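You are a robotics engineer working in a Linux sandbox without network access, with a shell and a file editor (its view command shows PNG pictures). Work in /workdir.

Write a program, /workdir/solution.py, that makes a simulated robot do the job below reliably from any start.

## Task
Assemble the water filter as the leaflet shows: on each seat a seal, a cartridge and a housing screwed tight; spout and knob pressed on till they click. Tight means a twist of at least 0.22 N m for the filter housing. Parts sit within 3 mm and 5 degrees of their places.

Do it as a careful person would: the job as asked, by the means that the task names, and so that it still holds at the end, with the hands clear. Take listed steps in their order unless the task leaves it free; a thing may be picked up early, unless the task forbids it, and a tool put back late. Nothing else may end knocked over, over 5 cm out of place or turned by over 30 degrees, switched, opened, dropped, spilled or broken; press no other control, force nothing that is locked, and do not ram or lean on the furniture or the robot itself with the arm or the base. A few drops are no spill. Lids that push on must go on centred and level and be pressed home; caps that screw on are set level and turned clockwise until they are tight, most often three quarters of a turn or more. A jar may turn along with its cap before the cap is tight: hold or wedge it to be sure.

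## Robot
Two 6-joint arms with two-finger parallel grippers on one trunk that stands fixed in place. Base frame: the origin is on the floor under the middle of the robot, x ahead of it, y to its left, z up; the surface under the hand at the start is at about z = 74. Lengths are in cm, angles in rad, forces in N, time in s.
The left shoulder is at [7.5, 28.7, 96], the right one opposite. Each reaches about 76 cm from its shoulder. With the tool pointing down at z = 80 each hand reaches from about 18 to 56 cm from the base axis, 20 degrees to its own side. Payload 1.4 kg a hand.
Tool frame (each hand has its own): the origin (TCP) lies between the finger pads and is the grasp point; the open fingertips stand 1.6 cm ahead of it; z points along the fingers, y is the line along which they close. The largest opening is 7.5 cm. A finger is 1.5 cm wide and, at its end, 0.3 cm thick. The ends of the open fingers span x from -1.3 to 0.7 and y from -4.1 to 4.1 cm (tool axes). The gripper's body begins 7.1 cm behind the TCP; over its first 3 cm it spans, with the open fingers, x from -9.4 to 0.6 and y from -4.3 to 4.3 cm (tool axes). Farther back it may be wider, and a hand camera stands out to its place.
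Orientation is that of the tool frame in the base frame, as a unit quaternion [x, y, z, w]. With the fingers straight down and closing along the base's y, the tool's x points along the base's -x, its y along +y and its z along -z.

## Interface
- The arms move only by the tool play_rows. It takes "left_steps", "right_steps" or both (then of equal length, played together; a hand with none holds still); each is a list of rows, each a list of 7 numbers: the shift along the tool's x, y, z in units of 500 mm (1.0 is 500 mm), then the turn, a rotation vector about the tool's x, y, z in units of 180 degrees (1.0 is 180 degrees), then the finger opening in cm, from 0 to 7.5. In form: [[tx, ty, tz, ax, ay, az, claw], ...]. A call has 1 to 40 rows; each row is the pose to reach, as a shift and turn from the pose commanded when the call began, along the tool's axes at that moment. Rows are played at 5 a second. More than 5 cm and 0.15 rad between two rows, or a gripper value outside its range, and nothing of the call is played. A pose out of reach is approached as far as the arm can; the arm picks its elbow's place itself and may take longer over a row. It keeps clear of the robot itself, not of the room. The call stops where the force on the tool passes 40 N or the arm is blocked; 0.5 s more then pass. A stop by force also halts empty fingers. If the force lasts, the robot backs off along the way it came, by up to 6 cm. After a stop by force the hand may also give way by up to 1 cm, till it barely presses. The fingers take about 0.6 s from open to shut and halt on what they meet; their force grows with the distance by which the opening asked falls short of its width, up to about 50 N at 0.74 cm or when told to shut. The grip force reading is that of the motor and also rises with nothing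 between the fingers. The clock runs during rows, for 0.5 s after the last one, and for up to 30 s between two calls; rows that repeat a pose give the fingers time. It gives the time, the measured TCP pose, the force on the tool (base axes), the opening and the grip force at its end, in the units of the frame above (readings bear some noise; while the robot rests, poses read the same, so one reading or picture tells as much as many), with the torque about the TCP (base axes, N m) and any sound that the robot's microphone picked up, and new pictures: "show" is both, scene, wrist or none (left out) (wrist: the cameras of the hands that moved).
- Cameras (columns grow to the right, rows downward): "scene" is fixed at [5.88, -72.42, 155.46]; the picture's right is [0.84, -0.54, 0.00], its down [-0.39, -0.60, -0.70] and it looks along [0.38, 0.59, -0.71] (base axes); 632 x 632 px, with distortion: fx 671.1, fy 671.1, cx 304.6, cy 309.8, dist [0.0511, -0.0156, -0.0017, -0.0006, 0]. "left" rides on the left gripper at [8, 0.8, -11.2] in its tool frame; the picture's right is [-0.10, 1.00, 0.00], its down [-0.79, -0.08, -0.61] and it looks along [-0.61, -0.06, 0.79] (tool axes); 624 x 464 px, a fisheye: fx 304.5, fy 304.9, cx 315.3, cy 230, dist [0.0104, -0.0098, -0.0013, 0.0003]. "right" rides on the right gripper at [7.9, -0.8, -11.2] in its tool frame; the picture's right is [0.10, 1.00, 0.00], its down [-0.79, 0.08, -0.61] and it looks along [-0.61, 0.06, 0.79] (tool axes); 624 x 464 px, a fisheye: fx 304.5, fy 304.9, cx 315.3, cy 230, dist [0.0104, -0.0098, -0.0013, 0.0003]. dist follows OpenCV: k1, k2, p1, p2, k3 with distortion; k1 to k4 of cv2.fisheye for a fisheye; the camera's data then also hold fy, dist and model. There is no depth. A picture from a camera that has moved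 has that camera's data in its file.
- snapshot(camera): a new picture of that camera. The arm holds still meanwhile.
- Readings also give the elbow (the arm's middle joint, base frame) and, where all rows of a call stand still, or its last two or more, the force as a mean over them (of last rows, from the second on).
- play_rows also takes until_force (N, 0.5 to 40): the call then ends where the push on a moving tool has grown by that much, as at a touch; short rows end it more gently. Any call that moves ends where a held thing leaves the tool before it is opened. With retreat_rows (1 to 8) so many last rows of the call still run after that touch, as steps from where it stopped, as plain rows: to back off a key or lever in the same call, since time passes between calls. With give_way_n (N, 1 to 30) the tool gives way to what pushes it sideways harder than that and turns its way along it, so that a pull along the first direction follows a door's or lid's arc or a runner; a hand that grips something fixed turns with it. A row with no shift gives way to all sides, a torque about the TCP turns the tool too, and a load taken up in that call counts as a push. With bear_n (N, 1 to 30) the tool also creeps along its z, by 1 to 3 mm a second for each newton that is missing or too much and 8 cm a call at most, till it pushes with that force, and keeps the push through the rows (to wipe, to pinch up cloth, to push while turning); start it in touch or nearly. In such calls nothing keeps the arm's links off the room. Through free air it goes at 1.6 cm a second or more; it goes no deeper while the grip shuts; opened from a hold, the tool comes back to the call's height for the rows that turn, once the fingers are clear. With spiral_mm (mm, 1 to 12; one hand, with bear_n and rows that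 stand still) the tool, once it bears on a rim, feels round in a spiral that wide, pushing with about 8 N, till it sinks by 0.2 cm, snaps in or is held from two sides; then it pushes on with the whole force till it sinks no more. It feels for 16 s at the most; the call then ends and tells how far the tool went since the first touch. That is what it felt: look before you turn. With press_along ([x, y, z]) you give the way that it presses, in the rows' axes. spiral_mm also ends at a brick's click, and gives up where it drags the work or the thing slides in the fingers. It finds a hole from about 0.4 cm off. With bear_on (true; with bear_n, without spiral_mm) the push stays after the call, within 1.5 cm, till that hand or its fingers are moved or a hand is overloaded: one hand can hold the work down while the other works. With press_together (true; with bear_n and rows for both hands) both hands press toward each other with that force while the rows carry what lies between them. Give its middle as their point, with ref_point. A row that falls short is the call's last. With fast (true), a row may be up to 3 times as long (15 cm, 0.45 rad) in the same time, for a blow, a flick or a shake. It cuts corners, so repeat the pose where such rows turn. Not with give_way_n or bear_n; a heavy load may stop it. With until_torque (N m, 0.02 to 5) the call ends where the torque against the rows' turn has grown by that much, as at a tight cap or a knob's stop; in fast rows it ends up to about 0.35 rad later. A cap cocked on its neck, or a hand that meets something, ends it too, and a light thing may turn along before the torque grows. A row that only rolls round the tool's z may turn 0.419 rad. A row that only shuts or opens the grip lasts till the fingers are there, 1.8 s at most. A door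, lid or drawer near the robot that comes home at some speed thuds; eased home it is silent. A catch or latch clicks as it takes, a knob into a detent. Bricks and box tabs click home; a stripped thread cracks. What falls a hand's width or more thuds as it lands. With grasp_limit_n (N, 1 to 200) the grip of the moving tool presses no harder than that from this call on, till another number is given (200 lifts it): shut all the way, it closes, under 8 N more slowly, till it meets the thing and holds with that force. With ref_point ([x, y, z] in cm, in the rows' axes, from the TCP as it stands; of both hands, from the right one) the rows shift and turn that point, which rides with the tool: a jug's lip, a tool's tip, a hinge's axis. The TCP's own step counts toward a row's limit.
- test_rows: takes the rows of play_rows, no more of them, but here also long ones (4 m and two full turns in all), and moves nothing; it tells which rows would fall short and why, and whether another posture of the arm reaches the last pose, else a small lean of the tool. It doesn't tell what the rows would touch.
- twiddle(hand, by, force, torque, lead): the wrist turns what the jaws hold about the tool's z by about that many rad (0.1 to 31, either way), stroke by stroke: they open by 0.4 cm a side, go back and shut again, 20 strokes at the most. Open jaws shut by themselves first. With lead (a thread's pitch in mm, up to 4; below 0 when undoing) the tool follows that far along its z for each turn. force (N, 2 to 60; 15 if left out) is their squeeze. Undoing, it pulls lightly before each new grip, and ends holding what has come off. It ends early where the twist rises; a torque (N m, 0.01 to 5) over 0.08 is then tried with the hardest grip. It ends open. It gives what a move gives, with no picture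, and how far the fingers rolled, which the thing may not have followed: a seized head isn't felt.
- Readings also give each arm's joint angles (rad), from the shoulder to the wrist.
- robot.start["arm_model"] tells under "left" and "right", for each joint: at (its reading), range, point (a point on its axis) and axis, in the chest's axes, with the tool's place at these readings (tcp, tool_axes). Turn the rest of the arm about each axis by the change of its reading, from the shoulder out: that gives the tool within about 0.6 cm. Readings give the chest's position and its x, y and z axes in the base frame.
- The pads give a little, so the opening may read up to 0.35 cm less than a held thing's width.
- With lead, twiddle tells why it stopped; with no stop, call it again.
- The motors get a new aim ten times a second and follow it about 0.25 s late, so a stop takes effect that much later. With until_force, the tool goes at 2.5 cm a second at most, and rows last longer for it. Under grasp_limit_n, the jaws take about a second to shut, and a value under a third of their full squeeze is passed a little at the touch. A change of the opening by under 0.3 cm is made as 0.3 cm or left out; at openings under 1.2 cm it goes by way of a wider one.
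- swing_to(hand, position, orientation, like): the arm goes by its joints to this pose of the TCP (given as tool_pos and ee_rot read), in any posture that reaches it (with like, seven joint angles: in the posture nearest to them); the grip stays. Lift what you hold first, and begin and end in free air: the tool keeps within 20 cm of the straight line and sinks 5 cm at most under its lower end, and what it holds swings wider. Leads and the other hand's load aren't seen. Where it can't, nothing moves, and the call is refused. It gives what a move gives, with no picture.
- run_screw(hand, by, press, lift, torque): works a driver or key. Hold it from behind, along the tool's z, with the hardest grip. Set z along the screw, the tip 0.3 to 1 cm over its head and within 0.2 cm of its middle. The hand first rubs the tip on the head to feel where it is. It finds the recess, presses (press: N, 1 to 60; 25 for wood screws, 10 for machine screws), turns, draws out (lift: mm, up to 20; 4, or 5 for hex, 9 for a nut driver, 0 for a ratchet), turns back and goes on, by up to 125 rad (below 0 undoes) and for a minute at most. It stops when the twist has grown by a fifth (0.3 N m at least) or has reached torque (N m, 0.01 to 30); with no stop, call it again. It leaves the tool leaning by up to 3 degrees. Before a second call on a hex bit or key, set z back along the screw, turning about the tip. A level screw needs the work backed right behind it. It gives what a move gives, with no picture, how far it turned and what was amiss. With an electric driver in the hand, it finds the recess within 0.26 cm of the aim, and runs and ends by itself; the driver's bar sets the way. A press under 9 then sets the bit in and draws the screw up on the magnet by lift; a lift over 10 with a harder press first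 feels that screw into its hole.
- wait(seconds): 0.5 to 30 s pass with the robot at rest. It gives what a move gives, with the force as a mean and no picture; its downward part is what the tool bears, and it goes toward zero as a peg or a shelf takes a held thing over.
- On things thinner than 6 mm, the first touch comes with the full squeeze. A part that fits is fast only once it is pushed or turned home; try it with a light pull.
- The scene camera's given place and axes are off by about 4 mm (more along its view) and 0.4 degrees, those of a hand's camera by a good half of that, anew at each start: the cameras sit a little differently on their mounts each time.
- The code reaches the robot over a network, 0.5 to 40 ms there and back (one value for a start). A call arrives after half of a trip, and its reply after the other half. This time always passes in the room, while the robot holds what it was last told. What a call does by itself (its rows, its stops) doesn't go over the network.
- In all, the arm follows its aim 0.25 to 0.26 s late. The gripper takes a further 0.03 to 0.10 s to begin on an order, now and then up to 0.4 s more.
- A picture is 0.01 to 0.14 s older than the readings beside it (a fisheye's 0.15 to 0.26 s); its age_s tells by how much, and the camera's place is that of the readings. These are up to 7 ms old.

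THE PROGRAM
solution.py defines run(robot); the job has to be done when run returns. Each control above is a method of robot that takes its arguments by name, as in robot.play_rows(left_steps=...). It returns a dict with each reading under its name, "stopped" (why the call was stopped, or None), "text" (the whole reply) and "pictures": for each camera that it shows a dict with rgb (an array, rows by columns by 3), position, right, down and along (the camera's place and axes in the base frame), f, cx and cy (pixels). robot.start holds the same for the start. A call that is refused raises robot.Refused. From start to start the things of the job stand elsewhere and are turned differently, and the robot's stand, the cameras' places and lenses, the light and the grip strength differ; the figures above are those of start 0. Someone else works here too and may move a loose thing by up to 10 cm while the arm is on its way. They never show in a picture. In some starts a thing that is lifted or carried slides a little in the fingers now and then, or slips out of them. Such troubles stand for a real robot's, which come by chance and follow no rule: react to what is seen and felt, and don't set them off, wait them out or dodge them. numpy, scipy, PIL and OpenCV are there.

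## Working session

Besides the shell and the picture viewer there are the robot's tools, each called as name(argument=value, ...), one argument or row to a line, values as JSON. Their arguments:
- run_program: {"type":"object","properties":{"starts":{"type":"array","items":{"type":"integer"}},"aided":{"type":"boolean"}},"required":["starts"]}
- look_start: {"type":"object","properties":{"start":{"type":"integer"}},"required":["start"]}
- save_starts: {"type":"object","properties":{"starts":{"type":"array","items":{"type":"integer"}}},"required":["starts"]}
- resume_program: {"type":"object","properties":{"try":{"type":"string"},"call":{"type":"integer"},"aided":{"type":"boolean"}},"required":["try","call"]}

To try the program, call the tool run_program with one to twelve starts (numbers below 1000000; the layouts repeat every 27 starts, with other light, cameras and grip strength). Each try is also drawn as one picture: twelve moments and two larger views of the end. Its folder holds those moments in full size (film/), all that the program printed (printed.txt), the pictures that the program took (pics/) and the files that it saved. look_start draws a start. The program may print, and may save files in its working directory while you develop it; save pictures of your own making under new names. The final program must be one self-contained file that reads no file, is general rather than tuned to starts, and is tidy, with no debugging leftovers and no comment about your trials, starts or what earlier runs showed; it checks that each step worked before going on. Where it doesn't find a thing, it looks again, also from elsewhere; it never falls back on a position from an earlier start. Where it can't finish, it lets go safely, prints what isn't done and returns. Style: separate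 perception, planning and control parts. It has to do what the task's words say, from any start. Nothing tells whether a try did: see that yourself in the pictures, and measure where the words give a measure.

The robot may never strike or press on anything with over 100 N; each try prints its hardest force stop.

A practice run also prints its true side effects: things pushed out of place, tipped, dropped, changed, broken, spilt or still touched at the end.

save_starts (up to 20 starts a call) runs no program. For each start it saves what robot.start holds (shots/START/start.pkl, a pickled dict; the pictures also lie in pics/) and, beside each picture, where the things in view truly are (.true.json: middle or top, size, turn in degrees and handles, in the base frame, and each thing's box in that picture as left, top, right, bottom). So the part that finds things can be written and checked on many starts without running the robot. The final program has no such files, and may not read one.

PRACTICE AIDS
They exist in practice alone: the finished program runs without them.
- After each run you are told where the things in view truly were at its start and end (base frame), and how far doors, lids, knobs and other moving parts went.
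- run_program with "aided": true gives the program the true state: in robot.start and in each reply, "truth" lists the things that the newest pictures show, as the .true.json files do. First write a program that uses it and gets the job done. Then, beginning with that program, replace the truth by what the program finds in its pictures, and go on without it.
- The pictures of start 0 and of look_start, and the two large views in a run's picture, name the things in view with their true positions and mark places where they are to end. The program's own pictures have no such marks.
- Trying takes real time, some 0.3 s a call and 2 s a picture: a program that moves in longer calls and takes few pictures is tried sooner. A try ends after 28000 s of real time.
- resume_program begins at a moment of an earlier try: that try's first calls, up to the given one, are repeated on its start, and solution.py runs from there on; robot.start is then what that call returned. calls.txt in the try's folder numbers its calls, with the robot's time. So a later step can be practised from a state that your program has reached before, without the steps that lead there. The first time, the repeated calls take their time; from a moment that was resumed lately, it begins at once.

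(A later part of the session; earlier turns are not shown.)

```bash
cd /workdir && cat src/d1_vision.py src/d2_find.py
```

```text
# ======================================================================================
# Perception: pictures, edges and the fitting of poses
# ======================================================================================

def box_corners(*spans):
    return np.array(list(itertools.product(*spans)), float)


def gripper_hulls(hand, opening):
    """Convex pieces, in the tool's frame, that cover the gripper as its camera sees it."""
    tip, kink = box_corners((-0.7, 0.65), (0, 0.35), (1.65,)), box_corners((-2.8, 0.7), (0, 0.9), (-1.1,))
    waist, root = box_corners((-5.4, 0.8), (0, 2.3), (-4.3,)), box_corners((-9, 1.2), (0, 2.45), (-5.6, -7.2))
    finger = [np.vstack([tip, kink]), np.vstack([kink, waist]), np.vstack([waist, root])]
    hulls = [(piece + opening / 2 * Y) * [1, side, 1] for piece in finger for side in (1, -1)]
    rack = box_corners((0, 0.9), (hand * (opening / 2 - 3.6), hand * (opening / 2 + 2)), (-6.2, -7.3))
    return hulls + [rack, box_corners((-9, 0.6), (-4.6, 4.6), (-7, -10)), box_corners((-8, -1), (-3.2, 3.2), (-9, -16))]


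class View:
    """A picture, the pose of the camera that took it and the part of it that the robot leaves free."""

    def __init__(self, picture, camera, gain=1.0, gripper=(), arms=()):
        self.rgb, self.camera, self.gain = picture["rgb"], camera, np.float32(gain)
        self.f, self.lens = picture["f"], np.array(picture["dist"], float)
        self.matrix = np.array([[picture["f"], 0, picture["cx"]], [0, picture["fy"], picture["cy"]], [0, 0, 1]])
        self.side = self.joints = self.tool = None      # of the arm that carries the camera
        self.fisheye = picture["model"] == "fisheye"
        self.free = np.zeros(self.rgb.shape[:2], np.uint8)
        cv2.circle(self.free, (int(picture["cx"]), int(picture["cy"])), int(1.04 * self.f), 255, -1)
        self.free[self.silhouette([between_corners(hull) for hull in gripper] + [s.surface(0) for s in arms])] = 0
        self.free = cv2.erode(self.free, np.ones((5, 5), np.uint8), borderValue=0)

    @property
    def eye(self):
        return self.camera[:3, 3]

    def pixels(self, points):
        """Where points that are given in the camera's frame show."""
        x, y, z, k = points[..., 0], points[..., 1], points[..., 2], self.lens
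        if self.fisheye:
            r = np.hypot(x, y) + 1e-9
            t = np.minimum(np.arctan2(r, z), 1.5)
            s = t * t
            scale = t * (1 + s * (k[0] + s * (k[1] + s * (k[2] + s * k[3])))) / r
            x, y = x * scale, y * scale
        else:
            x, y = x / z, y / z
            s = x * x + y * y
            scale = 1 + s * (k[0] + s * (k[1] + s * k[4]))
            x, y = (x * scale + 2 * k[2] * x * y + k[3] * (s + 2 * x * x),
                    y * scale + k[2] * (s + 2 * y * y) + 2 * k[3] * x * y)
        return np.stack([x, y], -1) * np.diag(self.matrix)[:2] + self.matrix[:2, 2]

    def project(self, points):
        return self.pixels((points - self.eye) @ self.camera[:3, :3])

    def silhouette(self, hulls):
        """The pixels that convex pieces cover."""
        mask = np.zeros(self.rgb.shape[:2], np.uint8)
        for hull in hulls:
            points = (hull - self.eye) @ self.camera[:3, :3]
            points = points[points[:, 2] > (0.1 if self.fisheye else 0.6) * norm(points)]
            if len(points) > 2:
                cv2.fillConvexPoly(mask, cv2.convexHull(np.round(self.pixels(points)).astype(np.int32)), 1)
        return mask > 0

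    def colours(self):
        """The colour classes that each free pixel belongs to."""
        rgb = cv2.GaussianBlur(self.rgb, (0, 0), 0.8) * self.gain + 4
        warm, yellow, green = np.log(rgb[..., 0] / rgb[..., 1]), np.log(rgb[..., 1] / rgb[..., 2]), rgb[..., 1]
        black = green < 34
        wood = ~black & (abs(warm - 0.33) < 0.19) & (abs(yellow - 0.55) < 0.42) & (warm + yellow > 0.38)
        blue = ~black & (warm + yellow < -0.55)
        grey = ~blue & (warm + yellow < 0.38)
        red = ~black & (warm > 0.56) & (yellow < warm + 0.25)
        classes = {SEEN: True, WOOD: wood, FOREIGN: ~wood, TIMBER: wood & (green > 135) & (warm < 0.33), RED: red,
                   ORANGE: ~black & ~red & (warm > 0.48) & (yellow > 1.0), BLUE: blue, BLACK: black,
                   PALE: grey & (green > 85), GREY: grey}
        return sum(flag * np.uint16(mask) for flag, mask in classes.items()) * (self.free > 0)

    def sample(self, image, pixels):
        grid = pixels.reshape(-1, pixels.shape[-2], 2).astype(np.float32)
        values = cv2.remap(image, grid, None, cv2.INTER_LINEAR)
        return values.reshape(pixels.shape[:-1] + image.shape[2:])

    def shows(self, points):
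        ahead = (points - self.eye) @ self.camera[:3, 2] > 0
        return ahead & (self.sample(self.free, self.project(points)) > 250)

    def rank(self, outline, poses, reach):
        """How well a model's outline parts inside from outside at each of many poses (-1 to 1)."""
        soft = cv2.GaussianBlur(self.rgb, (0, 0), reach / 2.5)
        table = outline.table
        scores = []
        for batch in np.array_split(inv(self.camera) @ poses, 1 + len(poses) * len(table) // 50000):
            points, turn = apply(batch, outline.points), np.swapaxes(batch[:, :3, :3], 1, 2)
            normal = np.cross(outline.tangents @ turn, points)
            normal = unit(normal) * (np.sign(dot(normal, outline.outward @ turn)) * norm(points))[..., None]
            pixels = self.pixels(np.array([points + s * reach / self.f * normal for s in (-1, 1)]))
            inside, outside = self.sample(soft, pixels).astype(np.float32)
            step = np.clip(dot(inside - outside, table[:, :3] * self.gain) / (6 * table[:, 4]), -1, 1)
            step = np.where(table[:, 3] > 0, step, abs(step))
            scores.append((step * (self.sample(self.free, pixels).min(0) > 250)).mean(1))
        return np.concatenate(scores)

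    def find_edges(self, outline, width):
        """Seeks each point's edge up to `width` pixels across the outline.

        Gives which points are in view, which were found, and the normals of the planes through
        the eye in which they were found.
        """
        rays = outline.points - self.eye
        pixel = norm(rays)[:, None] / self.f
        normal = unit(np.cross(outline.tangents, rays))
        normal *= np.sign(dot(normal, outline.outward))[:, None]
        steps = np.arange(-width - 2, width + 2.01, 0.5)
        lines = outline.points[:, None] + (normal * pixel)[:, None] * steps[:, None]
        pixels = self.project(np.array([lines + k * (outline.tangents * pixel)[:, None] for k in (-1, 0, 1)]))
        table = outline.table
        signal = dot(self.sample(self.rgb, pixels).mean(0), table[:, None, :3] * self.gain)
        slope = -2 * gaussian_filter1d(signal, 1.5, axis=1, order=1, mode="nearest")
        free = self.sample(self.free, pixels[1]) > 250
        slope = np.where(table[:, 3:4] > 0, slope, abs(slope))
        rows = np.arange(len(rays))
        i = 4 + np.argmax((slope * free * np.exp(-0.35 * (steps / width) ** 2))[:, 4:-4], 1)
        for _ in range(2):
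            i = np.clip(i + (slope[rows, i + 1] > slope[rows, i]) - (slope[rows, i - 1] > slope[rows, i]),
                        2, len(steps) - 3)
        a, b, c = slope[rows, i - 1], slope[rows, i], slope[rows, i + 1]
        offset = steps[i] + 0.5 * np.clip(0.5 * (a - c) / np.minimum(a - 2 * b + c, -1e-6), -1, 1)
        planes = unit(np.cross(outline.tangents, rays + normal * pixel * offset[:, None]))
        return free[:, len(steps) // 2], free[rows, i] & (b > table[:, 4]) & (b >= a) & (b >= c), planes


def between_corners(corners):
    """Corners of a convex piece and points between them, since a fisheye bends straight lines."""
    a, b = np.triu_indices(len(corners), 1)
    return np.vstack([corners] + [corners[a] * t + corners[b] * (1 - t) for t in (0.25, 0.5, 0.75)])


@dataclass
class Fit:
    pose: np.ndarray
    support: float           # share of the outline in view that lies on an edge
    in_view: float           # share of the outline that is in view
    information: np.ndarray


def fit_pose(view, outline_of, guess, spread, widths, frame, blockers=(), start=None):
    """Draws a model's outline onto the edges in a view.

    The pose may turn about and shift along the axes of `frame` by some `spread` from the guess. Points
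    of the outline that lie behind one of the `blockers` are left out. The search sets out from `start`.
    """
    prior = np.diag(1 / np.asarray(spread, float) ** 2)
    local, eye = inv(frame) @ guess, apply(inv(frame), view.eye)
    T = guess if start is None else start
    step = inv(frame) @ T @ inv(local)
    x = np.r_[rotvec(step[:3, :3]), step[:3, 3]]
    for width in widths:
        model = outline_of(apply(inv(T), view.eye))
        outline = model.moved(T)
        visible, found, planes = view.find_edges(outline, width)
        visible &= ~hidden(outline.points, view.eye, blockers)
        found &= visible
        points, planes = model.points[found], planes[found] @ frame[:3, :3]
        scales = (view.f / norm(outline.points - view.eye) / outline.table[:, 5])[found]
        for _ in range(4):
            P = apply(pose(rot(x[:3]), x[3:]) @ local, points)
            miss = dot(planes, P - eye) * scales
            J = np.c_[np.cross(P - x[3:], planes), planes] * scales[:, None]
            weighted = J.T / (1 + (miss / max(width / 3, 0.7)) ** 2) ** 2 / max(width / 3, 1) ** 2
            information = weighted @ J + prior
            x = x - np.linalg.solve(information, weighted @ miss + prior @ x)
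        T = frame @ pose(rot(x[:3]), x[3:]) @ local
    return Fit(T, (abs(miss) < 1).sum() / max(visible.sum(), 8), visible.mean(), information)


def hidden(points, eye, solids):
    """Which points lie behind a solid."""
    if not len(solids):
        return np.zeros(len(points), bool)
    along = np.linspace(0.12, 1, 22)[:, None] ** 2 * 0.8
    return clearance(points[:, None] + along * (eye - points)[:, None], 0, solids, 0).min(1) < -0.08


def variations(guess, frame, spans, steps):
    """Poses on a grid of turns about, and shifts along, the axes of a frame."""
    axes = [np.linspace(-span, span, 2 * round(span / step) + 1) if span else [0] for span, step in zip(spans, steps)]
    x = np.stack(np.meshgrid(*axes), -1).reshape(-1, 6)
    return frame @ pose(rot(x[:, :3]), x[:, 3:]) @ inv(frame) @ guess


def best_of(view, outline_of, guess, poses, reach):
    scores = view.rank(outline_of(apply(inv(guess), view.eye)), poses, reach)
    return poses[np.argmax(scores)], scores.max()


# ======================================================================================
# Perception: finding and following the things
# ======================================================================================

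WOOD_RGB = np.array([140.0, 100, 68])
HANDS = {"left": 1, "right": -1}


class Chart:
    """The table from above: for each colour and height, the share of the views that show it there."""

    def __init__(self, views, centre=(55, 0), half=(45, 70), cell=0.5):
        self.views, self.cell = views, cell
        x, y = [c + np.arange(-h, h + cell / 2, cell) for c, h in zip(centre, half)]
        self.points = np.stack(np.meshgrid(x, y, [TABLE], indexing="ij"), -1)[:, :, 0]
        self.labels = [view.colours() for view in views]
        self.allowed = np.ones(self.points.shape[:2], bool)
        self.pixels = {}

    def share(self, colour, height):
        level = round(2 * height) / 2
        if level not in self.pixels:
            self.pixels[level] = [np.int16(np.clip(view.project(self.points + level * Z).round(), -1, 9999))
                                  for view in self.views]
        labels = np.array([cv2.remap(image, pixels, None, cv2.INTER_NEAREST)
                           for image, pixels in zip(self.labels, self.pixels[level])])
        return np.float32((labels & colour > 0).sum(0) / ((labels > 0).sum(0) + min(0.1 * len(labels), 0.5)))

    def explain(self, thing):
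        """Takes a known thing out of the views, so that it is neither found again nor in the way."""
        if thing.kind in (SEAL_REST, HOLDER):
            return
        hulls = [solid.surface(0.3) for solid in thing.solids]
        for view, labels in zip(self.views, self.labels):
            labels[view.silhouette(hulls) & ((labels & RED == 0) | (thing.kind is SEAL))] = 0

    def disc(self, diameter):
        return cv2.getStructuringElement(cv2.MORPH_ELLIPSE, (int(diameter / self.cell) | 1,) * 2)

    def off_table(self):
        """The wide areas that are not table: floor, walls and the leaflet."""
        wide = cv2.morphologyEx(np.uint8(self.share(FOREIGN, 0) > 0.55), cv2.MORPH_OPEN, np.ones((25, 25), np.uint8))
        return wide > 0

    def matcher(self, colour, solids):
        """For any turn, a map of how well a coloured piece's section fits there and stands out from its surround."""
        height = np.mean([solid.frame[2, 3] for solid in solids])
        radius = max(norm(solid.surface(0)[:, :2]).max() for solid in solids)
        belt = max(1.2, max(solid.half[:2].min() for solid in solids) * 0.7)
        size = int((radius + belt + 1) / self.cell)
        steps = np.arange(-size, size + 1) * self.cell
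        grid = np.stack(np.meshgrid(steps, steps, height + np.array([-0.4, 0, 0.4]), indexing="ij"), -1)
        distance = np.min([solid.distance(grid) for solid in solids], (0, 3))
        inside, around = [np.float32(m / m.sum()) for m in (distance < 0.12, (distance > 0.85) & (distance < 0.85 + belt))]
        share = self.share(colour, height)
        spill = share + 0.3 * (self.share(SEEN, height) == 0).astype(np.float32)
        share, spill = [cv2.GaussianBlur(m, (0, 0), (belt - 0.9) / 2 / self.cell) for m in (share, spill)]
        return lambda yaw: cv2.filter2D(share, -1, spun(inside, yaw)) - cv2.filter2D(spill, -1, spun(around, yaw))

    def candidates(self, kind, count):
        """The poses at rest that agree best with a kind's colours, and their scores."""
        found = []
        for rest, floor in itertools.product(kind.rests, kind.floors):
            rest = shifted(rest, floor * Z - apply(rest, kind.centre) * [1, 1, 0])
            matchers = [self.matcher(colour, [solid.moved(rest) for solid in solids]) for colour, solids in kind.paints]
            for yaw in [0] if kind.round and rest[2, 2] > 0.9 else np.arange(0, 360, 10):
                score = self.allowed * np.mean([matcher(yaw) for matcher in matchers], 0)
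                for _ in range(2):
                    _, best, _, peak = cv2.minMaxLoc(score)
                    found.append((best, pose(rz(yaw * DEG), self.points[peak[::-1]]) @ rest))
                    cv2.circle(score, peak, int(3 / self.cell), 0, -1)
        chosen = []
        for score, T in sorted(found, key=lambda f: -f[0]):
            if len(chosen) < count and score > 0.12 and not any(alike(kind, T, other) for _, other in chosen):
                chosen.append((score, T))
        return [(score, T) for score, T in chosen if score > chosen[0][0] - 0.25]


def spun(pattern, degrees):
    middle = (len(pattern) - 1) / 2
    return cv2.warpAffine(pattern, cv2.getRotationMatrix2D((middle, middle), float(degrees), 1), pattern.shape)


def alike(kind, A, B):
    shift = apply(A, kind.centre) - apply(B, kind.centre)
    angle = angle_between(A[:3, 2], B[:3, 2]) if kind.round else gap(A, B)[1]
    return norm(shift[:2]) < (6 if kind is BASE else 2) and abs(shift[2]) < 0.7 and angle < 25 * DEG


def fit_resting(view, kind, guess, blockers, slack=1.0, search=0.0):
    """The pose of a thing that lies near a guess, after a coarse search as far as asked."""
    frame = pose(p=apply(guess, kind.centre))
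    pixel = norm(frame[:3, 3] - view.eye) / view.f
    if search:
        swing = 0 if kind.round and abs(guess[2, 2]) > 0.9 else 0.14
        step = max(4 * pixel, search / 7)
        poses = variations(guess, frame, (0, 0, swing, search, search, 0), (1, 1, 0.07, step, step, 1))
        guess = best_of(view, kind.outline, guess, poses, step / pixel)[0]
        frame = pose(p=apply(guess, kind.centre))
    tilt = (0.08 if kind is SPOUT else 0.015) * slack
    widths = (9, 6, 4, 3, 2) if pixel < 0.09 else (6, 4, 3, 2)
    return fit_pose(view, kind.outline, guess, (tilt, tilt, 0.15, 0.8, 0.8, 0.3 * slack), widths, frame, blockers)


def solids_near(things, thing):
    return [solid for other in things if other is not thing and norm(other.centre - thing.centre) < 32
            and other.kind is not SEAL for solid in other.solids]


def find(chart, kind, things):
    """The best supported thing of a kind that the views show besides the known things, if any."""
    best, least = None, 0.8
    for score, guess in chart.candidates(kind, 8 if kind is SPOUT else 4):
        thing = Thing(kind, guess)
        blockers = solids_near(things, thing)
        points = np.vstack([solid.surface(0)[::9] for solid in thing.solids])
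        sharpness = [(view.shows(points) & ~hidden(points, view.eye, blockers)).mean() ** 2
                     * view.f / norm(thing.centre - view.eye) for view in chart.views]
        fits = [fit_resting(chart.views[i], kind, guess, blockers) for i in np.argsort(sharpness)[::-1][:3]]
        fits = [fit for fit in fits if fit.in_view > 0.3]
        if fits:
            centres = np.array([apply(fit.pose, kind.centre) for fit in fits])
            scatter = norm(centres - np.median(centres, 0))
            merit = score + np.mean([fit.support for fit in fits]) - 0.15 * scatter.mean()
            if merit > least:
                fit = fits[np.argmax([fit.support for fit in fits] - 0.2 * scatter)]
                best, least = Thing(kind, fit.pose), merit
    return best


def complete(world, chart):
    """Adds the things that the world lacks, as far as the chart shows them."""
    for kind, count in INVENTORY.items():
        while len(world.of(kind)) < count and (thing := find(chart, kind, world.things)):
            world.things.append(thing)
            chart.explain(thing)


def chart_of(world, views, **area):
    chart = Chart(views, **area)
    for thing in world.things:
        chart.explain(thing)
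    chart.allowed = ~chart.off_table()
    return chart


def map_table(world, chart):
    """Notes where the leaflet stands and where the table is bare."""
    beyond = chart.points[~chart.allowed]
    beyond = beyond[(beyond[:, 0] > world.base.pose[0, 3]) & (abs(beyond[:, 1]) < 45)]
    if len(beyond):
        foot = beyond[beyond[:, 0] < beyond[:, 0].min() + 5]
        leaflet = box((0, 12), (foot[:, 1].min() - 1, foot[:, 1].max() + 1), (0, 32))
        world.walls = FURNITURE + [leaflet.moved(pose(ry(15 * DEG), [foot[:, 0].min(), 0, TABLE]))]
    cluttered = cv2.morphologyEx(np.uint8(chart.share(FOREIGN, 0) > 0.5), cv2.MORPH_OPEN, chart.disc(2))
    world.bare = chart.points[::4, ::4][cv2.dilate(cluttered, chart.disc(14))[::4, ::4] == 0]


def levelled(base):
    return pose(rz(heading(base[:3, 0])), [base[0, 3], base[1, 3], BASE_LEVEL])


def fit_base(view, guess, blockers, tilt, shift, width):
    """The filter base near a guess. Its near side shows two edges, so either may lead the way."""
    frame, spread, fits = pose(p=guess[:3, 3]), [tilt] * 3 + [shift] * 3, []
    for outline, reach in itertools.product((base_body_outline, deck_outline), (width, width / 2)):
        rough = fit_pose(view, outline, guess, spread, (reach, 0.7 * reach, 5), frame, blockers).pose
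        fits.append(fit_pose(view, base_outline, guess, spread, (6, 4, 3, 2), frame,
                             [*blockers, *Thing(BASE, rough).solids[1:]], rough))
        if fits[-1].support > 0.9:
            break
    return max(fits, key=lambda fit: fit.support)


def find_base(view, near, radius, blockers=()):
    """The filter base within some distance of a place, in a view whose camera may be several degrees off."""
    chart = Chart([view], near[:2], (radius + 22, radius + 22), 1.0)
    chart.allowed = norm(chart.points[..., :2] - near[:2]) < radius
    best = None
    for _, guess in chart.candidates(BASE, 4):
        fit = fit_base(view, guess, blockers, 0.06, 2.0, 18)
        if fit.in_view > 0.4 and fit.support > (best.support if best else 0.75):
            best = fit
        if best and best.support > 0.9:
            break
    return best


def first_sight(models, views, scene):
    """Finds the filter base and notes each arm's sightings of it; gives its place and how doubtful that is."""
    chart = Chart(views + [scene], cell=1.0)
    chart.allowed = abs(chart.points[..., 1]) < 45
    for _, guess in chart.candidates(BASE, 6):
        fits = {view: fit for view in views if (fit := find_base(view, guess[:3, 3], 10))}
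        if len(fits) > 1:
            break
    else:
        raise Mishap("the filter base was not found")
    base = levelled(max(fits.values(), key=lambda fit: fit.support * fit.in_view).pose)
    for view, fit in fits.items():
        if gap(fit.pose, base)[1] < 0.4:
            note_sighting(models[view.side], view, fit)
    base = calibrate(list(models.values()), base, 10)
    for view in views:
        view.camera = models[view.side].camera(view.joints)
        if view not in fits:
            note_sighting(models[view.side], view, fit_base(view, base, (), 0.03, 1.5, 14))
    fit = fit_base(scene, base, (), 0.02, 1.5, 16)
    if fit.support > 0.55 and fit.in_view > 0.5:
        ray = fit.pose[:3, 3] - scene.eye
        return levelled(shifted(fit.pose, ray / ray[2] * (BASE_LEVEL - fit.pose[2, 3]))), 0.6
    return base, 5


def note_sighting(model, view, fit):
    if fit.support > 0.8 and fit.in_view > 0.4:
        noise = np.linalg.inv(fit.information) + np.diag([0.003] * 3 + [0.12] * 3) ** 2
        model.sightings.append((view.joints, inv(view.camera) @ fit.pose, np.linalg.cholesky(np.linalg.inv(noise)).T))


def aim_scene(scene, base, blockers=()):
    """Shifts the scene camera to where it sees the filter base at its known place."""
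    fit = fit_base(scene, base, blockers, 0.005, 0.8, 12)
    if fit.support > 0.55 and fit.in_view > 0.3:
        scene.camera = shifted(scene.camera, base[:3, 3] - fit.pose[:3, 3])


def calibrate(models, anchor, doubt):
    """Fits the errors of the arms to their sightings of the filter base; gives its place near the anchor."""
    def placed(x):
        return shifted(anchor @ pose(rz(x[2] * DEG)), [x[0], x[1], 0])

    def residual(x):
        misses = [x[:3] / doubt]
        for model, parameters in zip(models, x[3:].reshape(len(models), -1)):
            model.set_parameters(parameters)
            misses += [(parameters - model.PRIOR) / model.SPREAD, model.misses(placed(x)).ravel()]
        return np.concatenate(misses)

    x = np.concatenate([np.zeros(3)] + [model.parameters for model in models])
    while True:
        x = gauss_newton(residual, x, 3)
        residual(x)
        sizes = [norm(model.misses(placed(x))) for model in models]
        worst = np.argmax([size.max(initial=0) for size in sizes])
        if sizes[worst].max(initial=0) < 8:
            return placed(x)
        del models[worst].sightings[np.argmax(sizes[worst])]


class Eyes:
    """Turns the robot's pictures into views, with each camera's colours and mount set right."""

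    def __init__(self, start, models):
        self.models, self.gains = models, {}
        for side, model in models.items():
            view = View(start["pictures"][side], model.mount)
            fit = fit_pose(view, partial(finger_outline, HANDS[side]), pose(), [0.005] * 3 + [0.25] * 3,
                           (14, 8, 5, 3, 2), view.camera)
            if fit.support > 0.6:
                model.mount = inv(fit.pose) @ model.mount

    def view(self, name, picture, reading):
        joints = {side: model.motor_state(reading) for side, model in self.models.items()}
        arms = [solid for side in SIDES if side != name for solid in arm_solids(self.models[side], joints[side])]
        if name in SIDES:
            model = self.models[name]
            tool = model.tool(joints[name])
            hulls = [apply(tool, hull) for hull in gripper_hulls(HANDS[name], reading[name + "_opening"])]
            view = View(picture, model.camera(joints[name]), gripper=hulls, arms=arms)
            view.side, view.joints, view.tool = name, joints[name], tool
        else:
            view = View(picture, camera_pose(picture), arms=arms)
        if name not in self.gains:
            self.gains[name] = wood_gain(view)
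        view.gain = self.gains[name]
        return view


def wood_gain(view):
    """The factors for red, green and blue that give the table its usual colour."""
    points = box_corners(np.arange(30, 70), np.arange(-45, 45), [TABLE])
    rgb = view.sample(view.rgb, view.project(points))[view.shows(points)] + 1.0
    wood = rgb[(abs(np.log(rgb[:, 0] / rgb[:, 1]) - 0.38) < 0.27) & (abs(np.log(rgb[:, 1] / rgb[:, 2]) - 0.5) < 0.42)]
    return np.float32(WOOD_RGB / np.median(wood, 0) if len(wood) > 50 else np.ones(3))
```

```bash
cd /workdir && cat src/e_plan.py src/h_control.py; cat /tmp/paced.py; cat /tmp/sv.py; cat dev/rec.py dev/an3.py dev/sv1.py dev/sv2.py dev/fake.py
```

```text
# ======================================================================================
# Planning
# ======================================================================================

def finger_balls():
    """Balls that fill one finger: centre, radius and the room that each should have."""
    rows = []
    for z, near, far, thick, count in ((1.45, 0.5, -0.5, 0.3, 3), (0.7, 0.55, -1.1, 0.42, 3), (0, 0.6, -1.6, 0.55, 4),
                                       (-0.7, 0.65, -2.0, 0.65, 4), (-1.4, 0.65, -2.4, 0.75, 4),
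                                       (-2.4, 0.6, -3.1, 1.15, 4), (-3.6, 0.5, -4.1, 1.6, 4),
                                       (-4.8, 0.3, -5.6, 2.0, 4), (-6, 0.1, -7.8, 2.4, 5)):
        rows += [[x, 0.08 + thick / 2, z, thick / 2, 0.4 + 0.1 * (1.45 - z)] for x in np.linspace(near, far, count)]
    return np.array(rows)


FINGER = finger_balls()
PALM = np.vstack([balls(1.6, box_corners((-7.8, -4.4, -0.9), (-3, 0, 3), (-8.6,))),
                  balls(3.3, box_corners((-4.4,), (0,), (-12, -16))),
                  balls(1.0, box_corners((0, 2.2, 4.4, 6.6), (0,), (-12.4,))), balls(1.9, [8.7, 0, -11.8])])
LINKS = ((2, balls(4.0, np.linspace([6, 0, 6], [20, 0, 6], 3))), (3, balls(4.5, 0 * X)), (4, balls(3.8, [0 * X, 5 * X])))
ROUND = rz(np.arange(24) * np.pi / 12)
STANDOFF = 4.5


def arm_balls(model, q, opening):
    """Centres of the balls that fill an arm at each of many postures, their radii and the room they want."""
    frames = model.frames(q)
    half = np.broadcast_to(opening, q.shape[:-1])[..., None, None] / 2
    fingers = [apply(frames[-1], (FINGER[:, :3] + half * Y) * [1, side, 1]) for side in (1, -1)]
    others = [(frames[-1], PALM)] + [(frames[j], link) for j, link in LINKS]
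    radii = np.concatenate([FINGER[:, 3]] * 2 + [link[:, 3] for _, link in others])
    room = np.r_[FINGER[:, 4], FINGER[:, 4], np.full(len(radii) - 2 * len(FINGER), 1.6)]
    return np.concatenate(fingers + [apply(T, link[:, :3]) for T, link in others], -2), radii, room


def key_poses(tools, lift):
    """The poses that a grasp passes: at the part, backed off from it and lifted with it."""
    back = [tools @ pose(p=-d * Z) for d in (0, 1.2, STANDOFF)]
    return np.stack(back + [shifted(tools, lift / 2), shifted(tools, lift)], -3)


def reach_price(model, poses):
    """What it costs to work near the arm's limits; the last axis but two lists poses that go together."""
    margin = model.solve(poses)[1].min(-1)
    return np.where(margin > 0.04, (np.maximum(0.3 - margin, 0) / 0.25) ** 2, np.inf)


def room_price(model, poses, opening, solids, slack=0.0):
    """What it costs to work close to other things."""
    points, radii, room = arm_balls(model, model.solve(poses)[0], opening[:, None])
    share = np.minimum((clearance(points, radii, solids, 1.6) + slack) / room, 1)
    worst = share.min((-1, -2))
    return np.where(worst > 0.1, (1 - worst) ** 2 + (1 - share[:, 0]).sum(-1) / 20, np.inf)


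def rate(model, kind, grasps, poses, solids, lift, slack=0.0):
    """For each grasp the best tool pose, and its price, with the part at one of these poses."""
    if kind.round:
        poses = (poses[:, None] @ pose(ROUND)).reshape(-1, 4, 4)
    tools = poses @ grasps.poses[:, None]
    keys = key_poses(tools, lift)
    prices = reach_price(model, keys) + grasps.price[:, None] + 1.5 * tools[..., 2, 1] ** 2
    prices[tools[..., 2, 2] > 0] = np.inf
    if solids is not None:
        which = np.argwhere(np.isfinite(prices))
        for batch in np.array_split(which, 1 + len(which) // 150):
            g, p = batch.T
            prices[g, p] += room_price(model, keys[g, p], grasps.opening[g], solids, slack)
    return tools, prices


# ======================================================================================
# Control: the motions of one arm
# ======================================================================================

class Arm:
    """Moves an arm by its joint angles. Poses are true ones, as far as the arm's model knows them."""

    SHAKE = 2.2 * DEAD_BAND * [1, 1, -1, 1, 1, 1]

    def __init__(self, robot, side):
        self.robot, self.side, self.reading = robot, side, robot.start
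        self.model = ArmModel(robot.start, side)
        self.aim, self.opening = self.joints, WIDEST
        self.load, self.grip = None, None       # the thing in the hand, and its pose in the tool's frame

    @property
    def joints(self):
        return self.model.motor_state(self.reading)

    @property
    def tool(self):
        return self.model.tool(self.joints)

    @property
    def command(self):
        return self.model.tool(self.aim)

    @property
    def width(self):
        return self.reading[self.side + "_opening"]

    @property
    def twist(self):
        """The torque about the upright with which the work resists a clockwise turn (N m)."""
        return self.reading[self.side + "_ft_torque"][2]

    def play(self, path, opening=None, may_stop=False, show="none", **options):
        """Plays a list of postures and tells why that ended early, if it may and did."""
        self.opening = self.opening if opening is None else float(opening)
        for first in range(0, len(path), 40):
            part = np.array(path[first:first + 40])
            moves = inv(self.model.nominal.tool(self.aim)) @ self.model.nominal.tool(part)
            rows = np.c_[moves[:, :3, 3] / 50, rotvec(moves[:, :3, :3]) / np.pi, np.full(len(part), self.opening)]
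            try:
                self.reading = self.robot.play_rows(**{self.side + "_steps": rows.tolist()}, **options,
                                                    show=show if first + 40 >= len(path) else "none")
            except self.robot.Refused as refusal:
                raise Mishap(f"a move was refused: {refusal}") from None
            stop = self.reading["stopped"] or ("out of reach" if "out of reach" in self.reading["text"] else None)
            self.aim = self.joints if stop else part[-1]
            if stop and not may_stop:
                raise Mishap(f"the {self.side} arm stopped: {stop}")
            if stop:
                return stop
        return None

    def line(self, tool, step=2.0, start=None):
        """The postures that lead straight to a pose."""
        start = self.command if start is None else start
        distance, angle = gap(start, tool)
        path, margin = self.model.solve(between(start, tool, int(max(distance / step, angle / 0.1)) + 1))
        if margin.min() < -0.02:
            raise Mishap(f"a pose is beyond the {self.side} arm's reach")
        return list(path)

    def shaken(self, path):
        """A path followed by a fading shake, which frees the joints from their friction."""
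        end = path[-1] if path else self.aim
        return path + [end + self.SHAKE * (1 - i / 6) * (-1) ** i for i in range(6)] + [end, end]

    def settle(self, path, **options):
        """Comes to rest in free air, exactly at the end of a path."""
        self.play(self.shaken(path), **options)
        self.aim = self.joints

    def move(self, tool, step=2.0, **options):
        path = self.line(tool, step)
        return self.play(path + path[-1:], **options)

    def fingers(self, opening, **options):
        self.play([self.aim] * 2, opening, **options)

    def press(self, force, point):
        """Builds up a force on a point and takes it back at once; tells whether something clicked."""
        q, model = self.joints, self.model
        lever = model.nominal.tool(q)[:3, 3] + point - model.tool(q)[:3, 3]
        push = model.nominal.jacobian(q, lever)[:3].T @ force / STIFFNESS
        ramp = paced(model, [self.aim, q + push], 1.8, 0.06)
        if len(ramp) > 19:
            ramp = paced(model, [self.aim, q + push], 3.5, 0.12)
        self.play(ramp + ramp[::-1] + [q], may_stop=True)
        return bool(self.reading.get("heard"))


class Mishap(Exception):
    """Something did not go as planned; the step may be tried again."""


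def paced(model, postures, step=4.0, turn=0.135):
    """Rows that lead through postures, slowing down at each."""
    rows = []
    for a, b in itertools.pairwise(postures):
        fine = np.linspace(0, 1, 41)
        tools = model.nominal.tool(a + fine[:, None] * (b - a))
        moves = inv(tools[:-1]) @ tools[1:]
        effort = np.maximum(norm(moves[:, :3, 3]) / step, norm(rotvec(moves[:, :3, :3])) / turn)
        effort = np.r_[0, np.cumsum(np.maximum(effort, abs(b - a).max() / 40 / 0.2) + 1e-6)]
        pace = np.r_[0.5, np.ones(int(effort[-1])), 0.5]
        rows += list(a + np.interp(np.cumsum(pace) / pace.sum() * effort[-1], effort, fine)[:, None] * (b - a))
    return rows


def viewpoint(eye, heading, dip, roll=0.0):
    """The pose of a hand's camera that looks down by an angle; its pictures are upside down."""
    upside_down = np.array([Y, Z, X]).T
    return pose(rz(heading) @ ry(dip) @ rx(roll) @ upside_down, eye)
WIDEST=7.5
SURVEY = (((24, 12, 110), 5, 34), ((39, 16, 102), -8, 30), ((42, 44, 104), -62, 38), ((22, 38, 110), -12, 44))
def survey_poses(m):
    sg=1 if m.side=='left' else -1
    return [viewpoint(np.array(e)*[1,sg,1],sg*h*DEG,d*DEG)@inv(m.mount) for e,h,d in SURVEY]
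def run(robot):
    robot=Recorder(robot);A=[Arm(robot,s) for s in SIDES]
    def go(a,T,**k):
        q,m=a.model.solve(T);say(a.side,T[:3,3],np.degrees(q),m);a.settle(paced(a.model,[a.aim,q]),**k)
    park=lambda a:pose(DOWN,[25,45 if a.side=='left' else -45,98])
    go(A[1],park(A[1]))
    for a in A:
        for T in survey_poses(a.model): go(a,T,show='wrist')
        go(a,park(a))
    robot.snapshot(camera='scene')


# ---- development recorder (not part of the final program)
import pickle as _pk, time as _tm, os as _os, traceback as _tb
np.set_printoptions(precision=2, suppress=True, linewidth=200)
_OUT = open('out.txt', 'w')
def say(*a): print(' '.join(' '.join(str(x).split()).replace('[ ', '[').replace(' ]', ']') for x in a), file=_OUT, flush=True)
class Recorder:
    def __init__(s, robot):
        s.robot = robot; s.Refused = robot.Refused; s.start = robot.start; s.n = 0; s.f = open('calls.pkl', 'wb'); s.last = s.start; s.save('start', {}, s.start)
    def save(s, name, kw, r):
        q = dict(r); q['pictures'] = {c: {k: v for k, v in p.items() if k != 'rgb'} for c, p in (r.get('pictures') or {}).items()}
        for c, p in (r.get('pictures') or {}).items(): cv2.imwrite('c%03d_%s.png' % (s.n, c), p['rgb'][:, :, ::-1])
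        _pk.dump((name, kw, q), s.f); s.f.flush(); s.last = r
    def call(s, name, kw):
        r = getattr(s.robot, name)(**kw); s.n += 1; s.save(name, kw, r); return r
    def play_rows(s, **kw): return s.call('play_rows', kw)
    def snapshot(s, **kw): return s.call('snapshot', kw)
import sys,pickle,os,json,time,glob,numpy as np
sys.path.insert(0,'/workdir/dev')
from truth import start,truth
np.set_printoptions(precision=2,suppress=True,linewidth=200)
for f in sorted(glob.glob('/workdir/src/*.py')): exec(compile(open(f).read(),f,'exec'))
_s=open('/workdir/dev/an2.py').read();exec(_s[_s.index('def draw('):])
def calls(run,pics=True):
    d='/workdir/runs/'+run;f=open(d+'/calls.pkl','rb');L=[]
    while 1:
        try: L.append(pickle.load(f))
        except Exception: break
    class P(dict):
        def __missing__(s,k):
            if k!='rgb': raise KeyError(k)
            return np.ascontiguousarray(cv2.imread(s['file'])[:,:,::-1])
    for n,(name,kw,r) in enumerate(L): r['pictures']={c:P(p,file=d+'/c%03d_%s.png'%(n,c)) for c,p in r['pictures'].items()}
    return L
TN={'seal':'sealing','housing':'housing','spout':'swivel','knob':'knob','seal rest':'rest','spout holder':'holder','filter base':'filter base'}
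def truth_of(T,th):
    n=TN.get(th.kind.name,th.kind.name.split()[0]);l=[t for t in T if n in t['name']]
    return min(l,key=lambda t:norm(np.array(t['centre'])-th.centre)) if l else None
def overlay(v,things,scale=1):
    I=cv2.resize(v.rgb[:,:,::-1],None,fx=scale,fy=scale).copy();m=cv2.resize(v.free,None,fx=scale,fy=scale)==0;I[m]=I[m]//2+[40,0,0]
    for t in things:
        P=ol(t.kind.outline,t.pose,v).points
        for x,y in v.project(P)[v.shows(P)]: cv2.circle(I,(int((x+.5)*scale),int((y+.5)*scale)),1 if scale>1.4 else 0,(0,255,0),-1)
    return I
exec(open('/workdir/dev/an3.py').read())
def survey(run,verbose=True):
    L=calls(run);st=L[0][2];models={s:ArmModel(st,s) for s in SIDES};t0=time.process_time();eyes=Eyes(st,models)
    V=[eyes.view(c,r['pictures'][c],r) for n,(_,_,r) in enumerate(L[:12]) for c in r['pictures'] if c!='scene'];sc=eyes.view('scene',L[12][2]['pictures']['scene'],L[11][2])
    T=[t for _,_,r in L for t in r.get('truth',[])];tb=[t for t in T if 'filter base' in t['name']][0]
    TB=pose(rz(tb['yaw']*DEG),tb['centre'][:2]+[74.5])@pose(p=X)
    A,d=first_sight(models,V,sc);base=calibrate(list(models.values()),A,d);aim_scene(sc,base)
    for v in V: v.camera=models[v.side].camera(v.joints)
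    res=[gap(m.camera(q)@s,base)[0] for m in models.values() for q,s,w in m.sightings]
    print(run,'err',base[:2,3]-TB[:2,3],'%.1f'%np.degrees(gap(base,TB)[1]),[len(m.sightings) for m in models.values()],'res',np.array(res),'scene',d,A[:2,3]-TB[:2,3],'%.1f'%np.degrees(gap(A,TB)[1]),'t%.1f'%(time.process_time()-t0))
    return base,V+[sc],T,TB
if __name__=='__main__':
    for s in sys.argv[1:]:
        out=survey('025_start'+s);pickle.dump(out,open('/tmp/sv%s.pkl'%s,'wb'))
exec(open('/workdir/dev/an3.py').read())
ims=[];_f=find
for s in sys.argv[1:]:
    base,V,T,TB=pickle.load(open('/tmp/sv%s.pkl'%s,'rb'));w=World(base);t0=time.process_time();ch=chart_of(w,V);complete(w,ch);map_table(w,ch);o=[]
    for th in w.things[1:]:
        th2=Thing(th.kind,TB@inv(base)@th.pose);t=truth_of(T,th2)
        if t is None: o.append(th.kind.name+'?');continue
        e=th2.centre-t['centre'];tilt=np.degrees(angle_between(th.pose[:3,2],Z));da=wrap(heading(th2.pose[:3,2 if tilt>45 else 0])-t['yaw']*DEG)/DEG
        bad=norm(e[:2])>(.7 if th.kind is not SPOUT else 1.2) or abs(tilt-t['tilt'])>6 and th.kind is not SPOUT or (th.kind in(HOUSING,HOLDER) and (tilt>45 or th.kind is HOLDER) and abs(da)>5)
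        if bad: o.append('%s %s tilt %.0f/%.0f dyaw %.0f;'%(th.kind.name,e,tilt,t['tilt'],da))
    print(s,'t%.1f'%(time.process_time()-t0),'missing',[k.name for k,c in INVENTORY.items() if len(w.of(k))<c],*o,'leaflet',w.walls[-1].frame[:2,3].round(),w.walls[-1].half[1],len(w.bare))
    sp=w.of(SPOUT)
    if sp:
        v=max(V,key=lambda v:v.shows(ol(spout_outline,sp[0].pose,v).points).mean()**4*v.f/norm(v.eye-sp[0].centre));ims.append(draw(v,[ol(t.kind.outline,t.pose,v) for t in sp+w.of(HOLDER)],sp[0].centre,24,300))
    pickle.dump(([(t.kind.name,t.pose) for t in w.things],w.walls,w.bare),open('/tmp/w%s.pkl'%s,'wb'))
grid(ims,6)
# kinematic stand-in, only to catch slips of the pen before a real try
import sys,os,numpy as np
sys.path.insert(0,'/workdir/dev')
from truth import start,truth
os.environ['FAKE']='1';os.makedirs('/tmp/fake',exist_ok=True);os.chdir('/tmp/fake')
ns={};exec(compile(open('/workdir/solution.py').read(),'solution.py','exec'),ns)
class Robot:
    fake=1
    class Refused(Exception): pass
    def __init__(s,n):
        s.start=start(n);s.start['truth']=truth(n);s.m={k:ns['ArmModel'](s.start,k) for k in ('left','right')};s.T={k:s.m[k].read_pose(s.start) for k in s.m};s.r=dict(s.start);s.t=0;s.calls=0
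    def snapshot(s,**kw): return s.r
    def play_rows(s,**kw):
        r=dict(s.r);s.calls+=1
        for k in s.m:
            if k+'_steps' in kw:
                rows=np.array(kw[k+'_steps']);assert 1<=len(rows)<=40 and 0<=rows[:,6].min() and rows[:,6].max()<=7.5
                D=ns['pose'](ns['rot'](rows[:,3:6]*np.pi),rows[:,:3]*50);P=np.concatenate([np.eye(4)[None],D]);E=ns['inv'](P[:-1])@P[1:]
                assert ns['norm'](E[:,:3,3]).max()<5 and ns['norm'](ns['rotvec'](E[:,:3,:3])).max()<.15
                s.T[k]=s.T[k]@D[-1];m=s.m[k];q=m.nominal.joints(s.T[k])[0];a=np.zeros(7);a[m.used]=q*m.sign+m.zero
                r[k+'_joint angles']=list(a);r[k+'_tool_pos']=list(s.T[k][:3,3]);r[k+'_opening']=rows[-1,6];s.t+=.2*len(rows)+.5
        r['time']=s.t;s.r=r;return r
R=Robot(int(sys.argv[1]))
_r=ns.get('restore')
def restore(robot,run,call):
    H=_r(robot,run,call)
    for h in H:
        k=h.side;R.T[k]=h.m.nominal.tool(h.aim);a=np.zeros(7);a[h.m.used]=h.aim*h.m.sign+h.m.zero;R.r[k+'_joint angles']=list(a);R.r[k+'_tool_pos']=list(R.T[k][:3,3]);h.r=R.r
    return H
ns['restore']=restore
ns['run'](R);print('fake ok',R.t,R.calls)
```

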